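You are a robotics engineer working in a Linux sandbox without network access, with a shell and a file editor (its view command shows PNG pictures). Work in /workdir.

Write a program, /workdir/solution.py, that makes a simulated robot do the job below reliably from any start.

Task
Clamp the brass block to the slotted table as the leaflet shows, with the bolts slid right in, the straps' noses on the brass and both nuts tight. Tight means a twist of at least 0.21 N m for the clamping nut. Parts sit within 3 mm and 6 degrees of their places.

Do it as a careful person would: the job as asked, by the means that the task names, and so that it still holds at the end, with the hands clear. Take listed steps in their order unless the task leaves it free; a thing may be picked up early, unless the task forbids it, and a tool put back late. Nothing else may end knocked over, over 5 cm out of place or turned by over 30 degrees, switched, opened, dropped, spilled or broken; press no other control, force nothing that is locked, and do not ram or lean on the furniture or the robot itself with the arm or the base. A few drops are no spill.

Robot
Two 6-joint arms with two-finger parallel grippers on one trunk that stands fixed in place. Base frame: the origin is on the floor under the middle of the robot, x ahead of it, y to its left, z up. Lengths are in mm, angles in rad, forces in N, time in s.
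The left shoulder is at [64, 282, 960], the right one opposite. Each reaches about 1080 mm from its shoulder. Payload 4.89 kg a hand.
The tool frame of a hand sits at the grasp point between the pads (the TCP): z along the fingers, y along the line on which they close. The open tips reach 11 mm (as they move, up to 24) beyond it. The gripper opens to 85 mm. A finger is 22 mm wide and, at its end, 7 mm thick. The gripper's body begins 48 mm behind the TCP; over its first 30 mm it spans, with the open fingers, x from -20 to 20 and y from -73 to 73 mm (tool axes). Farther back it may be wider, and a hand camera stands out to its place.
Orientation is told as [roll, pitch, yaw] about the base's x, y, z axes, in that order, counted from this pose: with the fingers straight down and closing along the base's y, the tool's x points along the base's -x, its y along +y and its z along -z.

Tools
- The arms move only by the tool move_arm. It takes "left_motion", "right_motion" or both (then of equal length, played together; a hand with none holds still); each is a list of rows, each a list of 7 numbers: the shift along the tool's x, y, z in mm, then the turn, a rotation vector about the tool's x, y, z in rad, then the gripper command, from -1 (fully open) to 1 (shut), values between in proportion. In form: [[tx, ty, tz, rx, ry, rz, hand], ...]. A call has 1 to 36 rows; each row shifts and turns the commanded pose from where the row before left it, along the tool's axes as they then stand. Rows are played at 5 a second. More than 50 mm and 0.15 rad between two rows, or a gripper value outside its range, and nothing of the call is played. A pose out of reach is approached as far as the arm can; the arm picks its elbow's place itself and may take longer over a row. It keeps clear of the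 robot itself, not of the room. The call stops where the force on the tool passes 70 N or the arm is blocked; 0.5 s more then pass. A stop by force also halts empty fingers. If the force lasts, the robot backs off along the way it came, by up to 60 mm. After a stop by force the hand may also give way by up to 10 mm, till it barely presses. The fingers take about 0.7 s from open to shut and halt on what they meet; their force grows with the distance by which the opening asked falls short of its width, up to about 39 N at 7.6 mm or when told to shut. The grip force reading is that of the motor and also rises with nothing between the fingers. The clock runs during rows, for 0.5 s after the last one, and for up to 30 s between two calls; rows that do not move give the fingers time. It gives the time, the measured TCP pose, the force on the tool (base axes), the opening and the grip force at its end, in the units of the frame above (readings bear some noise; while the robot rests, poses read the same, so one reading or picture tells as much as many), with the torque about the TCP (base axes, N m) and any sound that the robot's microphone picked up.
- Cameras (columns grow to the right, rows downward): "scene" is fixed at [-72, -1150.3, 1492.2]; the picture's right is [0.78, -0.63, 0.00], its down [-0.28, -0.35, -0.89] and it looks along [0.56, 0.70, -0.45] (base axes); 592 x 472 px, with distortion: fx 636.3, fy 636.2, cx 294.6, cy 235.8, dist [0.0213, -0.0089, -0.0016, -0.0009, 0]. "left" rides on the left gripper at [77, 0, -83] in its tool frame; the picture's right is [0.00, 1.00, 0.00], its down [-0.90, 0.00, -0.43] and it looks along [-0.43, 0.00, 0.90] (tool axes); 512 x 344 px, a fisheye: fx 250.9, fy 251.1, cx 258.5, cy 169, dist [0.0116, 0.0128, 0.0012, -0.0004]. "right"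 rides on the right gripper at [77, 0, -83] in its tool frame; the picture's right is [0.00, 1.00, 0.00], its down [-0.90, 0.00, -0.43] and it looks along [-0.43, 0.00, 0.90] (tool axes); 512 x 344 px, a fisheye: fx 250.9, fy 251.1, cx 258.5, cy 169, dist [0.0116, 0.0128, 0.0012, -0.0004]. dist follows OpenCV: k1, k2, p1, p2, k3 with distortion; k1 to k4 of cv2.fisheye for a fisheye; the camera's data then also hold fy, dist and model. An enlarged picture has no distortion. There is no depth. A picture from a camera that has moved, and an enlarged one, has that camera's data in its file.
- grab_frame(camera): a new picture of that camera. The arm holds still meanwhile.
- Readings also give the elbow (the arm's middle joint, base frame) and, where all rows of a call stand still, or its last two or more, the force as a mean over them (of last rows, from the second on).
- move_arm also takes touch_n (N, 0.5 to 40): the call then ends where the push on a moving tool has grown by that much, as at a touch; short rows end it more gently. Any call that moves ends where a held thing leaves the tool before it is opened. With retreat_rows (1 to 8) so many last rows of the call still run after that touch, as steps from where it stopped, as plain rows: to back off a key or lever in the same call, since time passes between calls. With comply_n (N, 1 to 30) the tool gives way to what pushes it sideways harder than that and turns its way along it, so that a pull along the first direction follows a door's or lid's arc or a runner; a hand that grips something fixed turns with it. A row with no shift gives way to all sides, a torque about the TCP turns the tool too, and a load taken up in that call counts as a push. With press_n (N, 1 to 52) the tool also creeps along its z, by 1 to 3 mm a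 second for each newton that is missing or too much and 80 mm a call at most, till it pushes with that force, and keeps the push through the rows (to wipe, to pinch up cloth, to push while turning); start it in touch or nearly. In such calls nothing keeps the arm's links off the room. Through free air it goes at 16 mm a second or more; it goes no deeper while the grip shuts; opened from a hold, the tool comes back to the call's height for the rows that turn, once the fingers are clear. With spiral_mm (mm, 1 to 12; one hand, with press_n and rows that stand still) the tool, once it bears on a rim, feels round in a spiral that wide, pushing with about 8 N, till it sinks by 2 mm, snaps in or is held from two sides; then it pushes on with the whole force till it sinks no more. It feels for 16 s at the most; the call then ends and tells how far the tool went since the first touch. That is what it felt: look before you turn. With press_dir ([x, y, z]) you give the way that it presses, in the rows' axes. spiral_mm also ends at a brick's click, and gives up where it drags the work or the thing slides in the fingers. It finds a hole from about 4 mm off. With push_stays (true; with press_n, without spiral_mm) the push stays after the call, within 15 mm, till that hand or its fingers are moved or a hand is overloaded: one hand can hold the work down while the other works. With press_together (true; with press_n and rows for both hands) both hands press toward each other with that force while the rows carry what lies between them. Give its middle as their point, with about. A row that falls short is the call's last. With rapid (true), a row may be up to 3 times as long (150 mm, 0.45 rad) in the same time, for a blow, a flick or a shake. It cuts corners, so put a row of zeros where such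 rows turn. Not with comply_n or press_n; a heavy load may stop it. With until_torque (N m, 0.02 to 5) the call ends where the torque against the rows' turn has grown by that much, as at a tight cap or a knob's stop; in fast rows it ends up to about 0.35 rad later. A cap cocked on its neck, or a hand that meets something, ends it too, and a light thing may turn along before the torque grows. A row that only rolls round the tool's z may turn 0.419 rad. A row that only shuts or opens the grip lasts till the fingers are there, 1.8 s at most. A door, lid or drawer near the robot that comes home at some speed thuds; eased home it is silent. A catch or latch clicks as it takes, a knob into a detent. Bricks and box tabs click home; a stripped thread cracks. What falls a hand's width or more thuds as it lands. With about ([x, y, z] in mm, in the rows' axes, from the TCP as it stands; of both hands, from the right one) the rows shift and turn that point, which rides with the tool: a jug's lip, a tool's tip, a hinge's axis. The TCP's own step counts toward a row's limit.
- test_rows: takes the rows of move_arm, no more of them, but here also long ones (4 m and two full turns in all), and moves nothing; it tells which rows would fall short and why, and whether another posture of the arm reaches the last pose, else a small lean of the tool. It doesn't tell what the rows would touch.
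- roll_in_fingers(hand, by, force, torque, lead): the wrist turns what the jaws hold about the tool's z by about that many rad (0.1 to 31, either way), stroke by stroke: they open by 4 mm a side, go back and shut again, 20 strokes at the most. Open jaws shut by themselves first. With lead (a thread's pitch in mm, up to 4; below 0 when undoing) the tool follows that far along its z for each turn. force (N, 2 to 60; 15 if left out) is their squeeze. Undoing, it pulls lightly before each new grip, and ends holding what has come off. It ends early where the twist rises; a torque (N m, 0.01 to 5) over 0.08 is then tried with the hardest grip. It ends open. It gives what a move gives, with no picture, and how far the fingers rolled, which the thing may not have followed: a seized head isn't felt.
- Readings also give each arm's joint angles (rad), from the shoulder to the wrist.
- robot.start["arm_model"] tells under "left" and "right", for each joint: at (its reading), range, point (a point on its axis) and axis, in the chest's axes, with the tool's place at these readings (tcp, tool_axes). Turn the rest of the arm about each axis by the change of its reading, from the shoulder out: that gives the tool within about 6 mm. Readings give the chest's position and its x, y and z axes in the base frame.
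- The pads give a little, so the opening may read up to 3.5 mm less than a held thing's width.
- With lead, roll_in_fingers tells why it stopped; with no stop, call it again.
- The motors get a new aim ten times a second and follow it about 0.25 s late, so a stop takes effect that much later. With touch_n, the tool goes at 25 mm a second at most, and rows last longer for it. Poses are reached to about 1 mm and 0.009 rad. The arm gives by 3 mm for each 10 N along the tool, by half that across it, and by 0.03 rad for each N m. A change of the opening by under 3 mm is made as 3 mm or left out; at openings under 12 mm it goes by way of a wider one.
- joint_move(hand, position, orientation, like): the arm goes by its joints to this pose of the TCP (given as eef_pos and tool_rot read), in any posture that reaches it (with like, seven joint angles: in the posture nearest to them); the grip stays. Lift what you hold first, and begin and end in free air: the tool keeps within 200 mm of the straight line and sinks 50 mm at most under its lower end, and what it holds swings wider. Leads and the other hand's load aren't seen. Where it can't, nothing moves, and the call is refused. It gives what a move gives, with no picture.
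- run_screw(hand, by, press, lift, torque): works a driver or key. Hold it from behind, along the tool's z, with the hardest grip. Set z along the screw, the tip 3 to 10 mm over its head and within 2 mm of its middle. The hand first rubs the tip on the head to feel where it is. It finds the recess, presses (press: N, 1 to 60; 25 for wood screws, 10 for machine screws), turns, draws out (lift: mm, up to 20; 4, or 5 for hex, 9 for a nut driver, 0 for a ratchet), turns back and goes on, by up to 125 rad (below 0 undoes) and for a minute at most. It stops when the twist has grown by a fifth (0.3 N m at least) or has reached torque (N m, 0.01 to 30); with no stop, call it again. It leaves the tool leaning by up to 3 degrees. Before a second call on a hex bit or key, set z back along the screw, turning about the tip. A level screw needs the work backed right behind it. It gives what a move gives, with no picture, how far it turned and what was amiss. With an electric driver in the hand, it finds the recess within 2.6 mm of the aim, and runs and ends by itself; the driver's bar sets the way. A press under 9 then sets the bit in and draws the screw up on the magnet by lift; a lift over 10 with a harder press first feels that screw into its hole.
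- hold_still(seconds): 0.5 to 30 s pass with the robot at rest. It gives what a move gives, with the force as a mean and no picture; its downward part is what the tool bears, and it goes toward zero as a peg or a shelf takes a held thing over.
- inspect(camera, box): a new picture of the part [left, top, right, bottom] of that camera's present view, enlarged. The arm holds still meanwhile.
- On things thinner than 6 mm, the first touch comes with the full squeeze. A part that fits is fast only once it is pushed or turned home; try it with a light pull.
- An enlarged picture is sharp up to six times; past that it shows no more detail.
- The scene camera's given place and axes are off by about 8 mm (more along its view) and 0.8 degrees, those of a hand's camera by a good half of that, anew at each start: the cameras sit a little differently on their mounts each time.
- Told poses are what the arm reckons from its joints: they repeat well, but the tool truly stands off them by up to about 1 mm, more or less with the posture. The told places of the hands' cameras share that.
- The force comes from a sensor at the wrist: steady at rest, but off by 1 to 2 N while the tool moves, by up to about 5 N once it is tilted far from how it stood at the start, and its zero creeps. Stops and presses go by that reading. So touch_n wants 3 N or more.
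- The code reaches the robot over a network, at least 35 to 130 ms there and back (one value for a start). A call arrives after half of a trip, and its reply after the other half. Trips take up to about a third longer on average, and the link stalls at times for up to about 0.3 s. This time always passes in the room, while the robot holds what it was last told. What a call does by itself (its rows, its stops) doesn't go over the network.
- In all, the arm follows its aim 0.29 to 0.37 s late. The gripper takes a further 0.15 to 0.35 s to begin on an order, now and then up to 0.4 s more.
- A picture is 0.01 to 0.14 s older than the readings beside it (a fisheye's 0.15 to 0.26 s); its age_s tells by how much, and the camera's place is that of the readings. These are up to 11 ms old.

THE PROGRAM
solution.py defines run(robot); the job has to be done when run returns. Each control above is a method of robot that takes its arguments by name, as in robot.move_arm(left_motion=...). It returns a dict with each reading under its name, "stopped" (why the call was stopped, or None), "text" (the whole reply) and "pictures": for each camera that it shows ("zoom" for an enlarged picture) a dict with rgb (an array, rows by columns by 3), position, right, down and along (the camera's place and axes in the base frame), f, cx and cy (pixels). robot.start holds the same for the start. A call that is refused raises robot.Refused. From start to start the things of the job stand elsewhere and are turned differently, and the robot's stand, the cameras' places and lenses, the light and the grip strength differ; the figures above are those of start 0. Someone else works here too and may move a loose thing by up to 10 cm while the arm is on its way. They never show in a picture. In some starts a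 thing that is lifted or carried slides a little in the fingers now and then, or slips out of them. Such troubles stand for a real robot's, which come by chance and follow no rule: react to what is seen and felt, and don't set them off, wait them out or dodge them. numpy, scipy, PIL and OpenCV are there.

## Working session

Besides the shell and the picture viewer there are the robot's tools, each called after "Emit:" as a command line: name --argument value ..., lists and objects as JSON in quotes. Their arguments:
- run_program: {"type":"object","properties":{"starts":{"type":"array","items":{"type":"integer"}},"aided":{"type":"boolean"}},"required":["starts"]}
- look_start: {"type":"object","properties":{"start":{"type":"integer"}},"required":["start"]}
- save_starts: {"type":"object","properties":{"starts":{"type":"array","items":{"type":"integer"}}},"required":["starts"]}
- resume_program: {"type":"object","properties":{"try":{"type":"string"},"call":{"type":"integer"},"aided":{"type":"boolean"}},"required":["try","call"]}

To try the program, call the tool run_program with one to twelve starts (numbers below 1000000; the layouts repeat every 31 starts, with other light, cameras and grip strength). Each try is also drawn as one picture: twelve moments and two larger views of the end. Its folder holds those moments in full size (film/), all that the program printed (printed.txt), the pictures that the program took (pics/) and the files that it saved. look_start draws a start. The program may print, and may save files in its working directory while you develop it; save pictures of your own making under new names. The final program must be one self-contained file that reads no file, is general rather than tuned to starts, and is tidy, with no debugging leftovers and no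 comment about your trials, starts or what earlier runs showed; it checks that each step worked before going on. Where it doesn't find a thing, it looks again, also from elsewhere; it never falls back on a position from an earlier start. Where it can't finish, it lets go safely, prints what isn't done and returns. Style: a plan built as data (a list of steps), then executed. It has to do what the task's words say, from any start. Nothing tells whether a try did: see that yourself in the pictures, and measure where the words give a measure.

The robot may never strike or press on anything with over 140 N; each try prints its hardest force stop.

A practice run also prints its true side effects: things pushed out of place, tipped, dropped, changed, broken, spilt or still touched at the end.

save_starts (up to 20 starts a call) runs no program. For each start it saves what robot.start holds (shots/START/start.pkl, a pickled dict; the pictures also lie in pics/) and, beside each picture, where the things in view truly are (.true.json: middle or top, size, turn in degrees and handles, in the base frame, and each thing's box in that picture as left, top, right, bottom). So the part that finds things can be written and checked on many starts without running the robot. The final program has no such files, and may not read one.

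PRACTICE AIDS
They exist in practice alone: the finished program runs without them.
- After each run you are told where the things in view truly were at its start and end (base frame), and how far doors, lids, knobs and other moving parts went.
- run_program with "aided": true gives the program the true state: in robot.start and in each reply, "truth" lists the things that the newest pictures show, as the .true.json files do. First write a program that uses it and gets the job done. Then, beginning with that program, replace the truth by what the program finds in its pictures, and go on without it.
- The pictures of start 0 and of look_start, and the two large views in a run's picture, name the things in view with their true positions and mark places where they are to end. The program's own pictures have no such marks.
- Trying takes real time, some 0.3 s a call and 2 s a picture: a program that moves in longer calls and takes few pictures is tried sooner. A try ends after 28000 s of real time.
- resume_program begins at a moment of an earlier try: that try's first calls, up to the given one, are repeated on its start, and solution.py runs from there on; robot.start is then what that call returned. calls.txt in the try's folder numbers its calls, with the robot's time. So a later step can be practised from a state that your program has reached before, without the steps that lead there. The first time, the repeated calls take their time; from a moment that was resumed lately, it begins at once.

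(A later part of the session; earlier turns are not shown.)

```bash
cd /workdir; ls; ls src; wc -l src/*; grep -n "class Wrench" -A170 src/60_job.py
```

```text
__pycache__
base.py
build.sh
ck.py
dv.sh
ed.py
geomfit.py
gf2.py
mont.py
off.py
pics
runs
shots
solution.py
src
start0
t1.py
t10.py
t11.py
t12.py
t13.py
t14.py
t15.py
t16.py
t17.py
t18.py
t19.py
t2.py
t20.py
t21.py
t22.py
t3.py
t4.py
t5.py
t6.py
t7.py
t8.py
t9.py
tl.py
tmp
tru.py
vw.py
00_head.py
10_shapes.py
20_vision.py
25_finding.py
30_arm.py
40_scene.py
50_planning.py
60_job.py
97_drop.txt
98_dev.py
99_a.py
99_n.py
99_r.py
99_s2.py
99_survey.py
99_t.py
   212 src/00_head.py
   136 src/10_shapes.py
   223 src/20_vision.py
   256 src/25_finding.py
   249 src/30_arm.py
   366 src/40_scene.py
   178 src/50_planning.py
   506 src/60_job.py
    28 src/97_drop.txt
   113 src/98_dev.py
     4 src/99_a.py
    27 src/99_n.py
    12 src/99_r.py
    22 src/99_s2.py
    15 src/99_survey.py
    33 src/99_t.py
  2380 total
55:class Wrench:
56-    """A hand that turns a nut stroke by stroke, about the line on which its bolt belongs."""
57-
58-    def __init__(self, scene, hold, seat):
59-        self.hold, self.arm = hold, hold.arm
60-        self.upright, self.line = aligned(self.arm.aim, Z, -Z)[:3, :3], seat[:2, 3]
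61-        self.height, self.lowest = self.arm.aim[2, 3], hold.tool_for(seat)[2, 3]
62-        self.angle, self.idle, self.unloaded = 0.0, 0.0, self.arm.force
63-        angles = np.arange(-30, 31) * 0.1
64-        tools = np.array([self.station(a, self.lowest) for a in angles])
65-        room = self.arm.body_room(scene.terrain(hold.part), tools, hold.width + 8)
66-        blocked = angles[~self.arm.reaches(tools) | (room < 0)]
67-        back, forth = max([-3.0, *(blocked[blocked < 0] + 0.1)]), min([3.0, *(blocked[blocked > 0] - 0.1)])
68-        self.first = max(back, min(forth - 3.0, 0.0))
69-        self.last = min(forth, self.first + 3.0)
70-        if self.last - self.first < 0.6:
71-            raise Trouble("there is no room to turn the clamping nut")
72-
73-    def station(self, turned, height):
74-        """The tool's pose on the bolt's line, turned clockwise by that much."""
75-        return pose(self.upright @ spin(Z * turned), np.r_[self.line, height])
76-
77-    def swing(self, to, rate, pitch=0.0, still=0, **options):
78-        start, by = self.arm.aim, to - self.angle
79-        angles = np.linspace(0, by, int(abs(by) / rate) + 2)
80-        sinks = np.minimum(pitch * angles / (2 * np.pi), max(self.height - self.lowest, 0))
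81-        path = [start @ pose(spin(Z * a), sink * Z) for a, sink in zip(angles, sinks)]
82-        stopped = self.arm.play(path + path[-1:] * still, **options)
83-        turned = rotvec(start[:3, :3].T @ self.arm.aim[:3, :3])[2]
84-        self.angle, self.height = self.angle + turned, self.height - sinks[np.abs(angles - turned).argmin()]
85-        return stopped
86-
87-    def regrip(self, at):
88-        arm = self.arm
89-        arm.set_fingers(self.hold.width + 8)
90-        self.swing(at, 0.4)
91-        arm.steer(self.station(at, self.height))
92-        self.angle, self.idle, self.unloaded = at, arm.twist, arm.force
93-        arm.set_fingers(SHUT)
94-        self.hold.check()
95-
96-    def turn(self, by, **options):
97-        """Turns briskly by that much in all; says whether it was stopped."""
98-        start, span = self.first if by > 0 else self.last, self.last - self.first
99-        while abs(by) > 0.3:
100-            self.regrip(start)
101-            stroke = np.clip(by, -span, span)
102-            by -= stroke
103-            if self.swing(start + stroke, 0.3, PITCH, **options):
104-                return True
105-        return False
106-
107-    def snug_up(self):
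108-        """Runs the nut down. That drags the bolt's head askew in the slot, so the nut is backed off till the head
109-        lies against the other wall and turned on till it is square; a pull holds it so while the nut comes down."""
110-        arm = self.arm
111-        if not self.turn(60.0, until_torque=SNUG):
112-            raise Trouble("the clamping nut does not come down")
113-        self.turn(-1.8, still=2)
114-        self.regrip(self.first + 0.6)
115-        for _ in range(2):
116-            arm.follow([shifted(arm.aim, (arm.force - self.unloaded) * GIVE)], still=3)
117-        self.swing(self.first, 0.15, PITCH, still=2)
118-        self.swing(self.first + HEAD_PLAY, 0.05, PITCH, still=2)
119-        arm.follow([shifted(arm.aim, 6 * Z)], still=2)
120-        self.swing(self.last, 0.3, PITCH, until_torque=SNUG + 0.03)
121-
122-    def borne(self):
123-        """The highest twist that the nut bears at rest, as the jaws go over one flat of its rim."""
124-        self.regrip(self.first)
125-        twists = [0.0]
126-        while len(twists) < 15 and max(twists) < WELL_TIGHT and self.angle < self.last:
127-            self.swing(self.angle + 0.045, 0.1, still=2)
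128-            twists.append(self.arm.twist - self.idle)
129-        return max(twists)
130-
131-    def tighten(self):
132-        """Brisk strokes keep the time short in which the nut can drag its strap round.
133-        A stop by torque turns the hand back a little, which is made up for."""
134-        borne = 0.0
135-        for needed in (WELL_TIGHT, WELL_TIGHT - 0.01, TIGHT, TIGHT):
136-            if borne < SNUG:
137-                self.snug_up()
138-            if self.turn(3.0, until_torque=HARDEST):
139-                self.swing(min(self.angle + REBOUND, self.last), 0.2)
140-            borne = self.borne()
141-            if borne >= needed:
142-                return
143-        raise Trouble("the clamping nut does not come tight")
144-
145-
146-class Job:
147-    """Carries out the steps of the plan."""
148-
149-    def __init__(self, robot, plan):
150-        self.scene, self.plan = Scene(robot), plan
151-        self.hold, self.amiss, self.fruitless = None, [], Counter()
152-
153-    def part_of(self, name):
154-        return next((part for part in self.scene.parts if part.seat == name), None)
155-
156-    def bolt_under(self, step):
157-        return next((part for part in self.scene.parts if part.kind is BOLT and part.seat in step.on), None)
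158-
159-    def seat(self, step, like=None):
160-        """Where the step's part is to be, turned most like the given pose; one that goes on a bolt follows that."""
161-        T, bolt = self.scene.table @ step.seat, self.bolt_under(step)
162-        if bolt:
163-            T = T @ pose(spin(Z * STRAP_LEAD))
164-            T[:2, 3] = apply(bolt.T, (0, 0, BOLT_LENGTH))[:2]
165-        if like is None:
166-            return T
167-        return min(alike_poses(step.kind, T), key=lambda other: np.linalg.norm(offset(other, like)[3:]))
168-
169-    def in_place(self, step, T):
170-        seat = self.scene.table @ step.seat
171-        miss = T[:3, 3] - seat[:3, 3]
172-        turn = angle(T[:3, 2], Z) if step.drive else turn_between(step.kind, T, seat)
173-        return np.linalg.norm(miss) < SHIFT_ALLOWED and abs(miss[2]) < 1.5 and turn < TURN_ALLOWED
174-
175-    def caught(self, step, T):
176-        """Whether a part at T is in the slot or on the thread already, from where it is only driven on."""
177-        seat, way = self.seat(step), self.scene.table[:3, :3] @ step.entry
178-        miss = T[:3, 3] - seat[:3, 3]
179-        aside = miss - way * np.clip(miss @ way / max(way @ way, 1e-6), 0, 1)
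180-        return bool(step.drive) and turn_between(step.kind, T, seat) < 0.2 and np.linalg.norm(aside) < 3
181-
182-    def undone(self):
183-        return [step for step in self.plan if not self.part_of(step.name)]
184-
185-    def carry_out(self):
186-        """Works at the first step that isn't done, till all are seen to be done.
187-        After trouble with a part in hand, that part is found first, and then what it may have upset."""
188-        attempts, mishandled = Counter(), None
189-        while self.undone():
190-            step = self.undone()[0]
191-            attempts[step.name] += 1
192-            if attempts[step.name] > ATTEMPTS:
193-                raise Hopeless(f"no attempt to {step.name} has worked")
194-            try:
195-                self.find_lost(step, mishandled or step.kind)
196-                if not mishandled:
197-                    self.advance(step)
198-                if mishandled or not self.undone():
199-                    self.review()
200-                mishandled = None
201-            except Hopeless:
202-                raise
203-            except Trouble as trouble:
204-                print(f"Trying again to {step.name}: {trouble}.")
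205-                mishandled = self.hold.part.kind if self.hold else mishandled
206-                self.recover(step)
207-
208-    def find_lost(self, step, kind):
209-        if self.scene.lost(kind) and self.fruitless[step.name] < SEARCHES and not self.scene.find_again(kind):
210-            self.fruitless[step.name] += 1
211-
212-    def advance(self, step):
213-        """Moves one part: into the step's seat, to where it can be taken better, or out of the way."""
214-        scene, candidates = self.scene, self.candidates(step)
215-        others = [part for part in scene.loose() if part.kind is not step.kind
216-                  and not any(self.caught(own, part.T) for own in self.plan if own.kind is part.kind)]
217-        if any(self.clear_away(step, part) for part in others if scene.on_table(part)):
218-            return
219-        if any(self.fit(step, part) for part in candidates):
220-            return
221-        beside = [other for other in others for part in candidates
222-                  if np.linalg.norm(other.middle - part.middle) < other.kind.shape.radius + part.kind.shape.radius + 15]
223-        if not any(self.clear_away(step, part) for part in beside):
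224-            raise Trouble(f"no {step.kind.name} can be gripped where it lies")
225-
```

```bash
cd /workdir; cat src/99_t.py; cat build.sh; cat dv.sh
```

```text
import json
def run(robot):
    run_,state_=json.load(open('/workdir/tmp/resume.json'))[:2]
    job=resumed(robot,run_,state_); sc=job.scene
    yaw=np.degrees(heading(sc.table[:3,0]))
    def tell(w,tag):
        arm=w.arm
        tr=robot.grab_frame(camera='right')['truth']; tr=tr['things'] if isinstance(tr,dict) else tr; out=[]
        for t in tr:
            c=t.get('centre') or t.get('top')
            if t['name'] in('slot bolt','strap clamp','clamping nut') and np.linalg.norm(np.array(c[:2])-w.line)<12:
                key=[k for k in t if 'turn' in k or 'yaw' in k][0]; out.append('%s %.1f'%(t['name'][:4],t[key] if 'nut' in t['name'] else (t[key]-yaw+90)%180-90))
        say('>>',tag,sorted(out),'%.2f'%(arm.twist-w.idle),'z %.1f'%arm.tool[2,3])
    def tighten(w):
        w.snug_up(); tell(w,'snug')
        r=w.turn(3.0); tell(w,'free brisk')
        r=w.turn(3.0); tell(w,'free brisk')
        for rate,o in ((.41,{}),(.41,{}),(.44,dict(rapid=True)),(.75,dict(rapid=True)),(.75,dict(rapid=True)),(1.2,dict(rapid=True))):
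            w.regrip(w.first); t=w.arm.state['time_s']
            try: r=w.swing(w.last,rate,**o)
            except Trouble as e: say('>> refused',e); continue
            tell(w,'rate %.2f %s %.1fs'%(rate,r,w.arm.state['time_s']-t))
        b=w.borne(); tell(w,'borne')
        w.regrip(w.first+1); w.arm.set_fingers(38)
        w.arm.state=robot.roll_in_fingers(hand='right',by=2.0,force=60,torque=.4,lead=1.25); say('>>',[l for l in w.arm.state['text'].split('\n') if not l.startswith(('left_','chest'))]); w.arm.aim=w.arm.tool; tell(w,'rolled')
        w.regrip(w.last)
        for k in range(14):
            w.swing(w.angle-.1,.1,still=2); tell(w,'undo')
        raise Hopeless('x')
    Wrench.tighten=tighten
    try: job.carry_out()
    except Exception: traceback.print_exc(file=OUT); OUT.flush()
    finally: dump(sc)
#!/bin/bash
cd /workdir
cat src/[0-8]*.py > solution.py
case "$1" in
 "") ;;
 d) cat src/98_dev.py src/97_drop.txt src/99_a.py >> solution.py;;
 rd) cat src/98_dev.py src/97_drop.txt src/99_r.py >> solution.py;;
 *) cat src/98_dev.py src/99_$1.py >> solution.py;;
esac
python3 -m py_compile solution.py && wc -l solution.py
#!/bin/bash
# dv.sh start [grep-pattern]
d=$(ls -d /workdir/runs/*_start$1 | tail -1)
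sed 's/np.float64//g; s/np.int64//g; s/  */ /g; s/\[ /[/g; s/ \]/]/g; s/stopped in row/ROW/; s/(right h*//; s/(left h*//' $d/dev.txt | tr -d "'" | grep -E "${2:-.}"
```

```bash
cd /workdir; ./dv.sh 76 '^(>>|==|!!| borne)' | cut -c1-200; cat src/00_head.py
```

```text
== screw the first nut tight call 0 t 771.2
>> snug [clam 6.0, slot 1.5, stra 1.5] -0.17 z 870.3
>> free brisk [clam -30.0, slot 1.5, stra 1.5] 0.23 z 866.6
>> free brisk [clam -31.0, slot 0.5, stra 0.5] 0.19 z 866.8
>> rate 0.41 None 2.3s [clam -34.0, slot 0.5, stra 0.5] -0.02 z 866.8
>> rate 0.41 None 2.3s [clam -35.0, slot -0.5, stra 0.5] 0.02 z 865.9
>> rate 0.44 None 2.2s [clam -39.0, slot -0.5, stra 0.5] 0.07 z 867.2
>> refused move_arm was refused (row 1 steps farther than a row can; nothing moved)
>> refused move_arm was refused (row 1 steps farther than a row can; nothing moved)
>> refused move_arm was refused (row 1 steps farther than a row can; nothing moved)
 borne 0.26 grip 22
>> borne [clam -39.0, slot -1.5, stra 0.5] 0.26 z 866.7
>> [time_s: 1185.0, right_eef_pos: [871.4, -155.2, 866.9], right_tool_rot: [0.002, -0.004, -1.574], right_contact_force: [0.2, 0.1, -1.3], right_mean force: [-0.03, 0.18, -1.2], right_wrist_torque: [0
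>> rolled [clam -40.0, slot -1.5, stra -0.5] 0.00 z 866.9
>> undo [clam -40.0, slot -1.5, stra -0.5] -0.13 z 867.6
>> undo [clam -40.0, slot -1.5, stra 0.5] -0.10 z 867.6
>> undo [clam -40.0, slot -1.5, stra 0.5] 0.00 z 867.6
>> undo [clam -39.0, slot -1.5, stra 0.5] -0.18 z 867.6
>> undo [clam -36.0, slot -1.5, stra 0.5] -0.19 z 867.6
>> undo [clam -30.0, slot -1.5, stra 0.5] -0.16 z 867.6
>> undo [clam -24.0, slot -1.5, stra 0.5] -0.14 z 867.6
>> undo [clam -18.0, slot -0.5, stra 1.5] -0.09 z 867.6
>> undo [clam -12.0, slot -0.5, stra 1.5] -0.09 z 867.6
>> undo [clam -7.0, slot -0.5, stra 1.5] -0.09 z 867.6
>> undo [clam -1.0, slot -0.5, stra 1.5] -0.08 z 867.6
>> undo [clam 5.0, slot -0.5, stra 2.5] -0.08 z 867.7
>> undo [clam 11.0, slot 0.5, stra 2.5] -0.07 z 867.7
>> undo [clam 16.0, slot 0.5, stra 2.5] -0.06 z 867.7
"""Clamps the brass block to the slotted table, in the order that the leaflet shows.

The parts are found by fitting their outlines to the pictures of the hand cameras. Each one is
fetched (set down and taken afresh where it lies badly or too far away), measured in the fingers,
put in by touch and checked by sight. Lengths are in mm, angles in rad, poses are 4 x 4 matrices.
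"""
import copy
import functools
import itertools
from collections import Counter, namedtuple

import cv2
import numpy as np
from scipy.spatial import ConvexHull
from scipy.spatial.transform import Rotation

X, Y, Z = np.eye(3)


class Trouble(Exception):
    """A step did not go as it should."""


class Hopeless(Trouble):
    """A step can't be done, however often it is tried."""


# ------------------------------------------------------------------ geometry

def unit(v):
    return v / np.maximum(np.linalg.norm(v, axis=-1, keepdims=True), 1e-12)


def ramp(value, zero, one):
    return np.clip((value - zero) / (one - zero), 0, 1)


def spin(rotvec):
    return Rotation.from_rotvec(rotvec).as_matrix()


def rotvec(R):
    return Rotation.from_matrix(R).as_rotvec()


def pose(R=np.eye(3), p=(0, 0, 0)):
    T = np.eye(4)
    T[:3, :3], T[:3, 3] = R, p
    return T


def inv(T):
    return pose(T[:3, :3].T, -T[:3, :3].T @ T[:3, 3])


def apply(T, points):
    return np.asarray(points, float) @ T[:3, :3].T + T[:3, 3]


def shifted(T, by):
    return pose(T[:3, :3], T[:3, 3] + by)


def backed(tool, by):
    return tool @ pose(p=(0, 0, -by))


def nudged(T, step):
    """T shifted by step[:3] and turned about its own origin by step[3:], both in base axes."""
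    return pose(spin(step[3:]) @ T[:3, :3], T[:3, 3] + step[:3])


def offset(A, B):
    """The step that takes A to B."""
    return np.r_[B[:3, 3] - A[:3, 3], rotvec(B[:3, :3] @ A[:3, :3].T)]


def angle(a, b):
    return float(np.arccos(np.clip(unit(a) @ unit(b), -1, 1)))


def aligning(a, b):
    """The least turn that takes direction a to direction b."""
    axis = np.cross(a, b)
    if np.linalg.norm(axis) < 1e-9:
        axis = np.cross(a, X if abs(unit(a)[0]) < 0.9 else Y)
    return spin(unit(axis) * angle(a, b))


def aligned(T, own, direction):
    """T, turned as little as brings its own axis into that direction."""
    return pose(aligning(T[:3, :3] @ own, direction) @ T[:3, :3], T[:3, 3])


def heading(v):
    return float(np.arctan2(v[1], v[0]))


def level(a):
    return np.array([np.cos(a), np.sin(a), 0.0])


def box(xs, ys, zs):
    return np.array(list(itertools.product(xs, ys, zs)), float)


def lattice(x, y, step=20):
    """Points in a plane, up to x and y either way."""
    return box(np.arange(-x, x + 1, step), np.arange(-y, y + 1, step), (0,))


def circle(r, z, x=0.0, sides=24):
    a = np.arange(sides) * 2 * np.pi / sides
    return np.c_[x + r * np.cos(a), r * np.sin(a), np.full(sides, float(z))]


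def lathe(profile, x=0.0, sides=24):
    return np.vstack([circle(r, z, x, sides) for r, z in profile])


class Solid:
    """A convex body, given by its corners."""

    def __init__(self, corners):
        self.hull = ConvexHull(corners)
        self.corners = self.hull.points[self.hull.vertices]
        self.planes = np.unique(self.hull.equations.round(5) + 0.0, axis=0)
        self.middle = (self.corners.min(0) + self.corners.max(0)) / 2
        self.radius = np.linalg.norm(self.corners - self.middle, axis=1).max()

    def edges(self):
        hull = self.hull
        for i, neighbours in enumerate(hull.neighbors):
            for j in neighbours:
                n, m = hull.equations[i, :3], hull.equations[j, :3]
                if j > i and n @ m < 0.99999:
                    a, b = np.intersect1d(hull.simplices[i], hull.simplices[j])
                    yield hull.points[a], hull.points[b], n, m

    def outside(self, points):
        """How far outside the points are, at least; below 0 inside."""
        return (points @ self.planes[:, :3].T + self.planes[:, 3]).max(-1)

    def hides(self, points, eye, margin):
        """Which points the body, grown by margin, hides from the eye."""
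        ray = eye - points
        length = np.linalg.norm(ray, axis=1)
        ray = ray / length[:, None]
        hidden = np.zeros(len(points), bool)
        near = np.linalg.norm(np.cross(self.middle - points, ray), axis=1) < self.radius + 2 * abs(margin)
        if near.any():
            rate = ray[near] @ self.planes[:, :3].T
            rate[np.abs(rate) < 1e-9] = 1e-9
            t = (margin - self.planes[:, 3] - points[near] @ self.planes[:, :3].T) / rate
            enter = np.where(rate < 0, t, 0.3).max(1)
            leave = np.where(rate > 0, t, np.inf).min(1)
            hidden[near] = (np.maximum(enter, 0.3) < leave) & (enter < length[near])
        return hidden


class Shape:
    """A body made of convex solids, with points along the edges that show in pictures.

    An edge is (end, end, normal, normal); it shows where one of its two faces does, and on a
    rounded surface only as the outline.
    """

    def __init__(self, solids, edges, spacing):
        self.solids = solids
        self.corners = np.vstack([s.corners for s in solids])
        self.middle = (self.corners.min(0) + self.corners.max(0)) / 2
        self.radius = np.linalg.norm(self.corners - self.middle, axis=1).max()
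        rows = []
        for a, b, n, m in edges:
            a, b = np.asarray(a, float), np.asarray(b, float)
            count = max(1, round(np.linalg.norm(b - a) / spacing))
            rows += [np.r_[a + (b - a) * (k + 0.5) / count, unit(b - a), n, m] for k in range(count)]
        rows = np.array(rows).reshape(-1, 4, 3)
        self.points, self.tangents, self.first, self.second = rows.transpose(1, 0, 2)
        bend = (self.first * self.second).sum(1)
        self.rounded = (bend > 0.95) & (bend < 0.99999)
        self.roughly = functools.cache(lambda way: self.showing(self.middle + 300 * unit(np.array(way, float)))[::2])

    def hides(self, points, eye, margin):
        return np.any([s.hides(points, eye, margin) for s in self.solids], axis=0)

    def showing(self, eye):
        """Indices of the edge points that show to an eye given in the shape's own frame."""
        ray = unit(eye - self.points)
        a, b = (self.first * ray).sum(1), (self.second * ray).sum(1)
        facing = np.where(self.rounded, a * b < 0, np.maximum(a, b) > 0.06)
        index = np.flatnonzero(facing & (np.abs((self.tangents * ray).sum(1)) < 0.97))
        return index[~self.hides(self.points[index], eye, -0.12)]

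    def outside(self, points):
        return np.min([s.outside(points) for s in self.solids], axis=0)


def drawn(corners, normal=Z, closed=True):
    """The edges of a figure that lies in one face."""
    pairs = list(zip(corners, list(corners[1:]) + [corners[0]]))
    return [(a, b, normal, normal) for a, b in (pairs if closed else pairs[:-1])]


def oblong(x0, x1, y0, y1, z):
    return [(x0, y0, z), (x1, y0, z), (x1, y1, z), (x0, y1, z)]


def edges_of(*solids):
    return [edge for solid in solids for edge in solid.edges()]
```

```bash
cd /workdir; cat src/30_arm.py; sed -n 1,55p src/60_job.py
```

```text
# ------------------------------------------------------------------ room to move

class Terrain:
    """The height of whatever stands on the bench, on a grid of 1 mm, and the bodies that overhang it."""

    def __init__(self, bench, bodies, least=0.0, overhanging=()):
        self.bench, self.overhanging = bench, overhanging
        self.top = np.zeros(AREA_SIZE, np.float32) + np.float32(bench + least)
        for shape, T in bodies:
            for solid in shape.solids:
                self.add(solid, T)
        self.near, self.middling, self.far = (cv2.dilate(self.top, np.ones((n, n))) for n in (3, 8, 21))

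    def add(self, solid, T):
        corners = apply(T, solid.corners)
        low, high = self.cell(corners.min(0)), self.cell(corners.max(0)) + 1
        x, y = np.meshgrid(*(np.arange(low[k], high[k]) + AREA_CORNER[k] for k in (0, 1)), indexing="ij")
        roof, floor = np.full(x.shape, corners[:, 2].max()), np.full(x.shape, corners[:, 2].min())
        normals = solid.planes[:, :3] @ T[:3, :3].T
        for n, d in zip(normals, solid.planes[:, 3] - normals @ T[:3, 3]):
            z = -(n[0] * x + n[1] * y + d) / (n[2] if abs(n[2]) > 1e-6 else 1e-6)
            roof, floor = (np.minimum(roof, z), floor) if n[2] > -1e-6 else (roof, np.maximum(floor, z))
        patch = self.top[low[0]:high[0], low[1]:high[1]]
        np.maximum(patch, np.where(roof >= floor, roof, self.bench), out=patch)

    def cell(self, points):
        return np.clip(np.rint(points[..., :2] - AREA_CORNER).astype(int), 0, np.array(AREA_SIZE) - 1)

    def above(self, points, heights):
        cell = self.cell(points)
        under = [shape.outside(apply(inv(T), points)) - 4 for shape, T in self.overhanging]
        return functools.reduce(np.minimum, under, points[..., 2] - heights[cell[..., 0], cell[..., 1]])

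    def room(self, tools, points, heights):
        """For each of the poses, how far the lowest of these points of it stays over the heights."""
        placed = points @ tools[:, :3, :3].transpose(0, 2, 1) + tools[:, None, :3, 3]
        return self.above(placed, heights).min(1)


def finger_points(width, gap):
    """The fingers' ends in the tool frame, as they shut from gap to width."""
    tip = fingertip(width)
    pad = [(x, tip) for x in (-7, -3.5, 0, 3.5, 7)]
    pad += [(x * s, tip - back) for s in (1, -1) for x, back in ((9.8, 1.2), (11, 4), (11, 9), (11, 16), (11, 26))]
    rib = [(x, tip - back) for x in (-7.5, -2.5, 2.5, 7.5) for back in (6, 14, 26)]
    points = [(x, y, z) for x, z in pad for y in np.linspace(width / 2 + 1, gap / 2 + 7, 4)]
    points += [(x, gap / 2 + y, z) for x, z in rib for y in (10.5, 13.5)]
    return np.vstack([points, np.array(points) * (1, -1, 1)])


def body_points(gap):
    """The rest of the hand with its camera, and the wrist up to its last joint."""
    knuckles = box((-15, 0, 15), np.linspace(-1, 1, 7) * (gap / 2 + 12), (fingertip(gap) - 38,))
    knuckles = knuckles[np.abs(knuckles[:, 1]) > gap / 2 - 1]
    return np.vstack([knuckles, box((-15, 0, 15), np.linspace(-1, 1, 7) * (gap / 2 + 32), (fingertip(gap) - 50,)),
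                      box((-20, 0, 20), np.linspace(-1, 1, 9) * (64 + gap / 8), (-70, -95)),
                      box((66, 88), (-20, 0, 20), (-80,)), box((99,), (-20, 0, 20), (-100,)),
                      box((50,), (0,), (-110,)), box((-55, -38), (-18, 0, 18), (-80, -120)),
                      lathe([(39, z) for z in range(-95, -190, -18)], sides=14),
                      lathe([(48, z) for z in range(-195, -300, -20)], sides=16)])


# ------------------------------------------------------------------ an arm

UPPER_ARM, FOREARM, WRIST_SIDE, WRIST_LINK, HAND_LENGTH = 425.0, 392.2, 133.3, 100.0, 242.0
ROLL_LIMIT, OPEN, SHUT, CLEAR, HOVER, TOUCH = 2.88, 85.0, 0.0, 32.0, 50.0, 4.0
Posture = namedtuple("Posture", "slack roll wrist wrist_axis")


class Arm:
    """One arm: its reach, the pose that it was last told, its fingers and its camera."""

    def __init__(self, robot, side):
        self.robot, self.side = robot, side
        self.sign = 1 if side == "right" else -1
        self.state = robot.start
        self.base = np.add(self.state["arm_model"][side]["point"][0], self.state["chest position"])
        self.aim, self.opening, self.gains = self.tool, OPEN, np.ones(3)
        self.lens = self.state["pictures"][side]
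        axes = np.array([self.lens[k] for k in ("right", "down", "along")]).T
        self.mount = inv(self.tool) @ pose(spin(rotvec(axes)), self.lens["position"])
        self.home = pose(np.diag([-1.0, 1, -1]), self.base + (440, 20 * self.sign, 110))

    @property
    def tool(self):
        R = Rotation.from_euler("xyz", self.state[self.side + "_tool_rot"]).as_matrix()
        return pose(R @ np.diag([-1.0, 1, -1]), self.state[self.side + "_eef_pos"])

    @property
    def gap(self):
        return self.state[self.side + "_finger_gap"]

    @property
    def force(self):
        return np.array(self.state[self.side + "_contact_force"])

    @property
    def twist(self):
        """The torque with which the work resists a clockwise turn, as seen from above."""
        return self.state[self.side + "_wrist_torque"][2]

    def call(self, control, **arguments):
        try:
            return getattr(self.robot, control)(**arguments)
        except self.robot.Refused as refusal:
            raise Trouble(f"{control} was refused ({refusal})") from refusal

    def posture(self, tools):
        """For each pose: the reach to spare, the last joint's angle and where the wrist's first joint is."""
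        z = tools[:, :3, 2]
        centre = tools[:, :3, 3] - HAND_LENGTH * z - self.base
        far = np.maximum(np.linalg.norm(centre[:, :2], axis=1), WRIST_SIDE)
        a = np.arctan2(centre[:, 1], centre[:, 0]) - self.sign * np.arcsin(WRIST_SIDE / far)
        across = np.c_[-np.sin(a), np.cos(a), np.zeros(len(a))]
        link = unit(np.cross(z, across))
        wrist = centre - WRIST_LINK * link - self.sign * WRIST_SIDE * across
        slack = UPPER_ARM + FOREARM - np.linalg.norm(wrist, axis=1)
        roll = np.arctan2((tools[:, :3, 1] * link).sum(1), -(tools[:, :3, 0] * link).sum(1))
        return Posture(slack, roll, wrist + self.base, self.sign * across)

    def reaches(self, tools, spare=7.0):
        posture = self.posture(tools)
        return (posture.slack > spare) & (np.abs(posture.roll) < ROLL_LIMIT)

    def nearest(self, T, spare=12.0):
        """T, drawn in towards the arm's foot as far as its reach demands."""
        short = max(spare - self.posture(T[None]).slack[0], 0)
        return shifted(T, -1.1 * short * unit((T[:3, 3] - self.base) * (1, 1, 0)))

    def body_room(self, terrain, tools, gap):
        """How far the hand's body and the wrist stay over the terrain, beyond a safe margin."""
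        posture = self.posture(tools)
        along = np.arange(-50, 190, 18)[:, None] * posture.wrist_axis[:, None] + posture.wrist[:, None]
        wrist = along[:, :, None] + lathe([(25, -52), (55, -20)], sides=6)
        return np.minimum(terrain.room(tools, body_points(gap), terrain.far) - 6,
                          terrain.above(wrist, terrain.far).min((1, 2)) - 12)

    def between(self, start, end, step=30.0, turn=0.13):
        """Poses from start to end, the last joint going the way that its range allows."""
        ends = np.array([start, end])
        rolls = self.posture(ends).roll
        tip = rotvec(aligning(start[:3, 2], end[:3, 2]))
        swing = max(np.linalg.norm(offset(start, end)[3:]), abs(rolls[1] - rolls[0]) + np.linalg.norm(tip))
        count = int(max(np.linalg.norm(offset(start, end)[:3]) / step, swing / turn)) + 1
        shares = np.arange(1, count + 1) / count
        path = np.array([pose(spin(tip * s) @ start[:3, :3], start[:3, 3] * (1 - s) + end[:3, 3] * s) for s in shares])
        missing = rolls[0] + (rolls[1] - rolls[0]) * shares - self.posture(path).roll
        return np.array([T @ pose(spin(Z * a)) for T, a in zip(path, missing)])

    def route(self, terrain, end, load=None, clear=10.0):
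        """A way from here to end that keeps the hand, and the load (points in the tool frame), clear."""
        path = np.concatenate([[self.aim], self.between(self.aim, end, 10.0, 0.06)])
        gap = max(self.gap, self.opening)
        points = finger_points(gap, gap) if load is None else np.vstack([finger_points(gap, gap), load])
        for _ in range(6):
            room = np.minimum(terrain.room(path, points, terrain.far) - clear, self.body_room(terrain, path, gap))
            lift = np.maximum(-room, 0)
            apart = np.abs(np.arange(len(path))[:, None] - np.arange(len(path)))
            path[:, 2, 3] += (lift - 4.0 * np.maximum(apart - 2, 0)).max(1)
            short = np.maximum(4 - self.posture(path).slack, 0)
            if short.max() < 0.5:
                return np.concatenate([path, [end]])
            path[:, :3, 3] -= (1.3 * short)[:, None] * unit((path[:, :3, 3] - self.base) * (1, 1, 0))
        raise Trouble("there is no clear way within reach")

    def follow(self, path, step=24.0, turn=0.12, still=0, **options):
        """Plays the poses as rows, with some still ones at the end; says why it stopped, if it did."""
        poses = [self.aim]
        for k, T in enumerate(path):
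            onward = offset(poses[-1], path[min(k + 1, len(path) - 1)])
            corner = k + 1 == len(path) or angle(offset(poses[-1], T)[:3], offset(T, path[k + 1])[:3]) > 0.3
            if corner or np.linalg.norm(onward[:3]) > step or np.linalg.norm(onward[3:]) > turn:
                last, move = poses[-1], offset(poses[-1], T)
                count = int(max(np.linalg.norm(move[:3]) / step, np.linalg.norm(move[3:]) / turn) - 1e-6) + 1
                poses += [nudged(last, move * (i + 1) / count) for i in range(count)]
        poses += [poses[-1]] * still
        for first in range(0, len(poses) - 1, 36):
            stopped = self.play(poses[first:first + 37], **options)
            if stopped:
                return stopped
        return None

    def play(self, poses, **options):
        moves = [inv(a) @ b for a, b in zip(poses, poses[1:])]
        command = 1 - 2 * self.opening / OPEN
        rows = [np.r_[m[:3, 3], rotvec(m[:3, :3]), command].tolist() for m in moves]
        self.state = self.call("move_arm", **{self.side + "_motion": rows}, **options)
        self.aim = poses[-1]
        if self.state["stopped"]:
            fine = [nudged(a, offset(a, b) * s) for a, b in zip(poses, poses[1:]) for s in np.linspace(0, 1, 12)]
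            self.aim = min(fine, key=self.distance)
        if self.distance(self.aim) > 4 or "now the measured" in (self.state["stopped"] or ""):
            self.aim = self.tool
        return self.state["stopped"]

    def distance(self, T):
        """How far the tool is from T, with a turn counted at 100 mm."""
        return np.linalg.norm(offset(self.tool, T) * (1, 1, 1, 100, 100, 100))

    def steer(self, T):
        """Goes to T through free air, and makes up for what the tool then stands off it."""
        self.follow([T], step=12, turn=0.06, still=3)
        for _ in range(2):
            miss = offset(self.tool, T)
            if np.linalg.norm(miss[:3]) > 0.35 or np.linalg.norm(miss[3:]) > 0.006:
                self.follow([nudged(self.aim, miss)], still=2)
        self.aim = T

    def press(self, force, **options):
        """Pushes straight down with that force."""
        down = (-Z @ self.aim[:3, :3]).tolist()
        self.play([self.aim] * 8, press_n=force, press_dir=down, **options)
        self.aim = self.tool

    def withdraw(self, by=HOVER):
        """Draws the hand back along its fingers."""
        path = [self.nearest(backed(self.aim, back), spare) for back, spare in ((15, 0), (CLEAR, 6), (by, 12))]
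        self.follow(path, step=12, still=2)

    def set_fingers(self, opening):
        self.opening = float(np.clip(opening, SHUT, OPEN))
        self.play([self.aim] * 2)
        self.rest()

    def rest(self, seconds=0.5):
        self.state = self.call("hold_still", seconds=seconds)

    def picture(self, point, radius):
        """An enlarged picture of what lies within radius of the point."""
        self.rest()
        tool = self.tool
        x, y, z = apply(inv(tool @ self.mount), point)
        off = max(np.hypot(x, y), 1e-6)
        scale = self.lens["f"] * np.arctan2(off, z) / off
        size = np.array(self.lens["rgb"].shape[1::-1])
        half = np.clip(self.lens["f"] * np.arctan2(radius, np.hypot(off, z)), 42, 160)
        middle = np.clip((self.lens["cx"] + x * scale, self.lens["cy"] + y * scale),
                         (half, 0.6 * half), size - (half, 0.6 * half))
        corners = np.r_[middle - (half, 0.6 * half), middle + (half, 0.6 * half)]
        zoom = self.call("inspect", camera=self.side, box=[int(c) for c in corners])["pictures"]["zoom"]
        return View(zoom, tool @ self.mount, [(hand_shape(self.gap), tool)], self.gains)

    def viewpoint(self, point, distance, tilt, bearing):
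        """The pose at which the camera looks at the point from afar, tilt off the vertical towards bearing."""
        along = np.sin(tilt) * level(bearing) - np.cos(tilt) * Z
        right = level(bearing + np.pi / 2)
        return pose(np.c_[right, np.cross(along, right), along], point - distance * along) @ inv(self.mount)


# ------------------------------------------------------------------ handling the parts

PITCH, THREAD, STRAP_LEAD = 1.25, 7.2, 0.02
SNUG, TIGHT, WELL_TIGHT, HARDEST = 0.12, 0.225, 0.245, 0.33
SEATED, SHIFT_ALLOWED, TURN_ALLOWED = 1.8, 2.5, 0.09
HEAD_PLAY, REBOUND, GIVE = 0.08, 0.35, np.array([0.15, 0.15, 0.3])
ATTEMPTS, SEARCHES = 20, 2
# how a part may have slid between the pads, a little or far: across the fingers, along them, and its turn
SLIDES = (box((-4, 0, 4), (0, 5), (-0.25, 0, 0.25)), box(range(-8, 9, 4), range(-5, 21, 5), np.arange(-2, 3) / 4))


class Hold:
    """A part in a hand; grip is its pose in the tool frame."""

    def __init__(self, arm, part, grip, width):
        self.arm, self.part, self.grip, self.width = arm, part, grip, width

    @property
    def T(self):
        return self.arm.tool @ self.grip

    @property
    def load(self):
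        return apply(self.grip, self.part.kind.shape.points[::3])

    def tool_for(self, T):
        return T @ inv(self.grip)

    def check(self):
        if not self.width - 5 < self.arm.gap < self.width + 3:
            raise Trouble(f"the {self.part.kind.name} is not in the fingers")

    def measure(self, screens):
        """Sees how the part sits in the fingers, also where it has slid in them."""
        self.check()
        kind, tool = self.part.kind, self.arm.tool
        view = self.arm.picture(apply(self.T, kind.shape.middle), kind.shape.radius + 8)
        rolling = 0.15 if kind is BOLT else 0.01
        firm = refine(kind.shape, self.T, [view], (3, 2, 1.2, 0.8, 0.6),
                      (self.T, tool[:3, :3], (1.5, 0.6, 0.15, 0.005, 0.02, rolling)), screens)
        for slides in SLIDES:
            seeds = [tool @ pose(spin(Y * turn), (x, 0, 20 + z)) @ pose(p=(0, 0, -20)) @ self.grip
                     for x, z, turn in slides]
            slid = max((refine(kind.shape, T, [view], (4, 2.5, 1.5, 0.8, 0.6),
                               (T, tool[:3, :3], (10, 0.6, 10, 0.005, 0.4, rolling)), screens) for T in seeds),
                       key=lambda fit: fit.merit)
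            fit = slid if slid.score > firm.score + 0.07 else firm
            if fit.score > PLAIN:
                break
        if fit.score < 0.35:
            raise Trouble(f"the {kind.name} can't be made out in the fingers")
        self.grip = inv(tool) @ fit.T


class Wrench:
```

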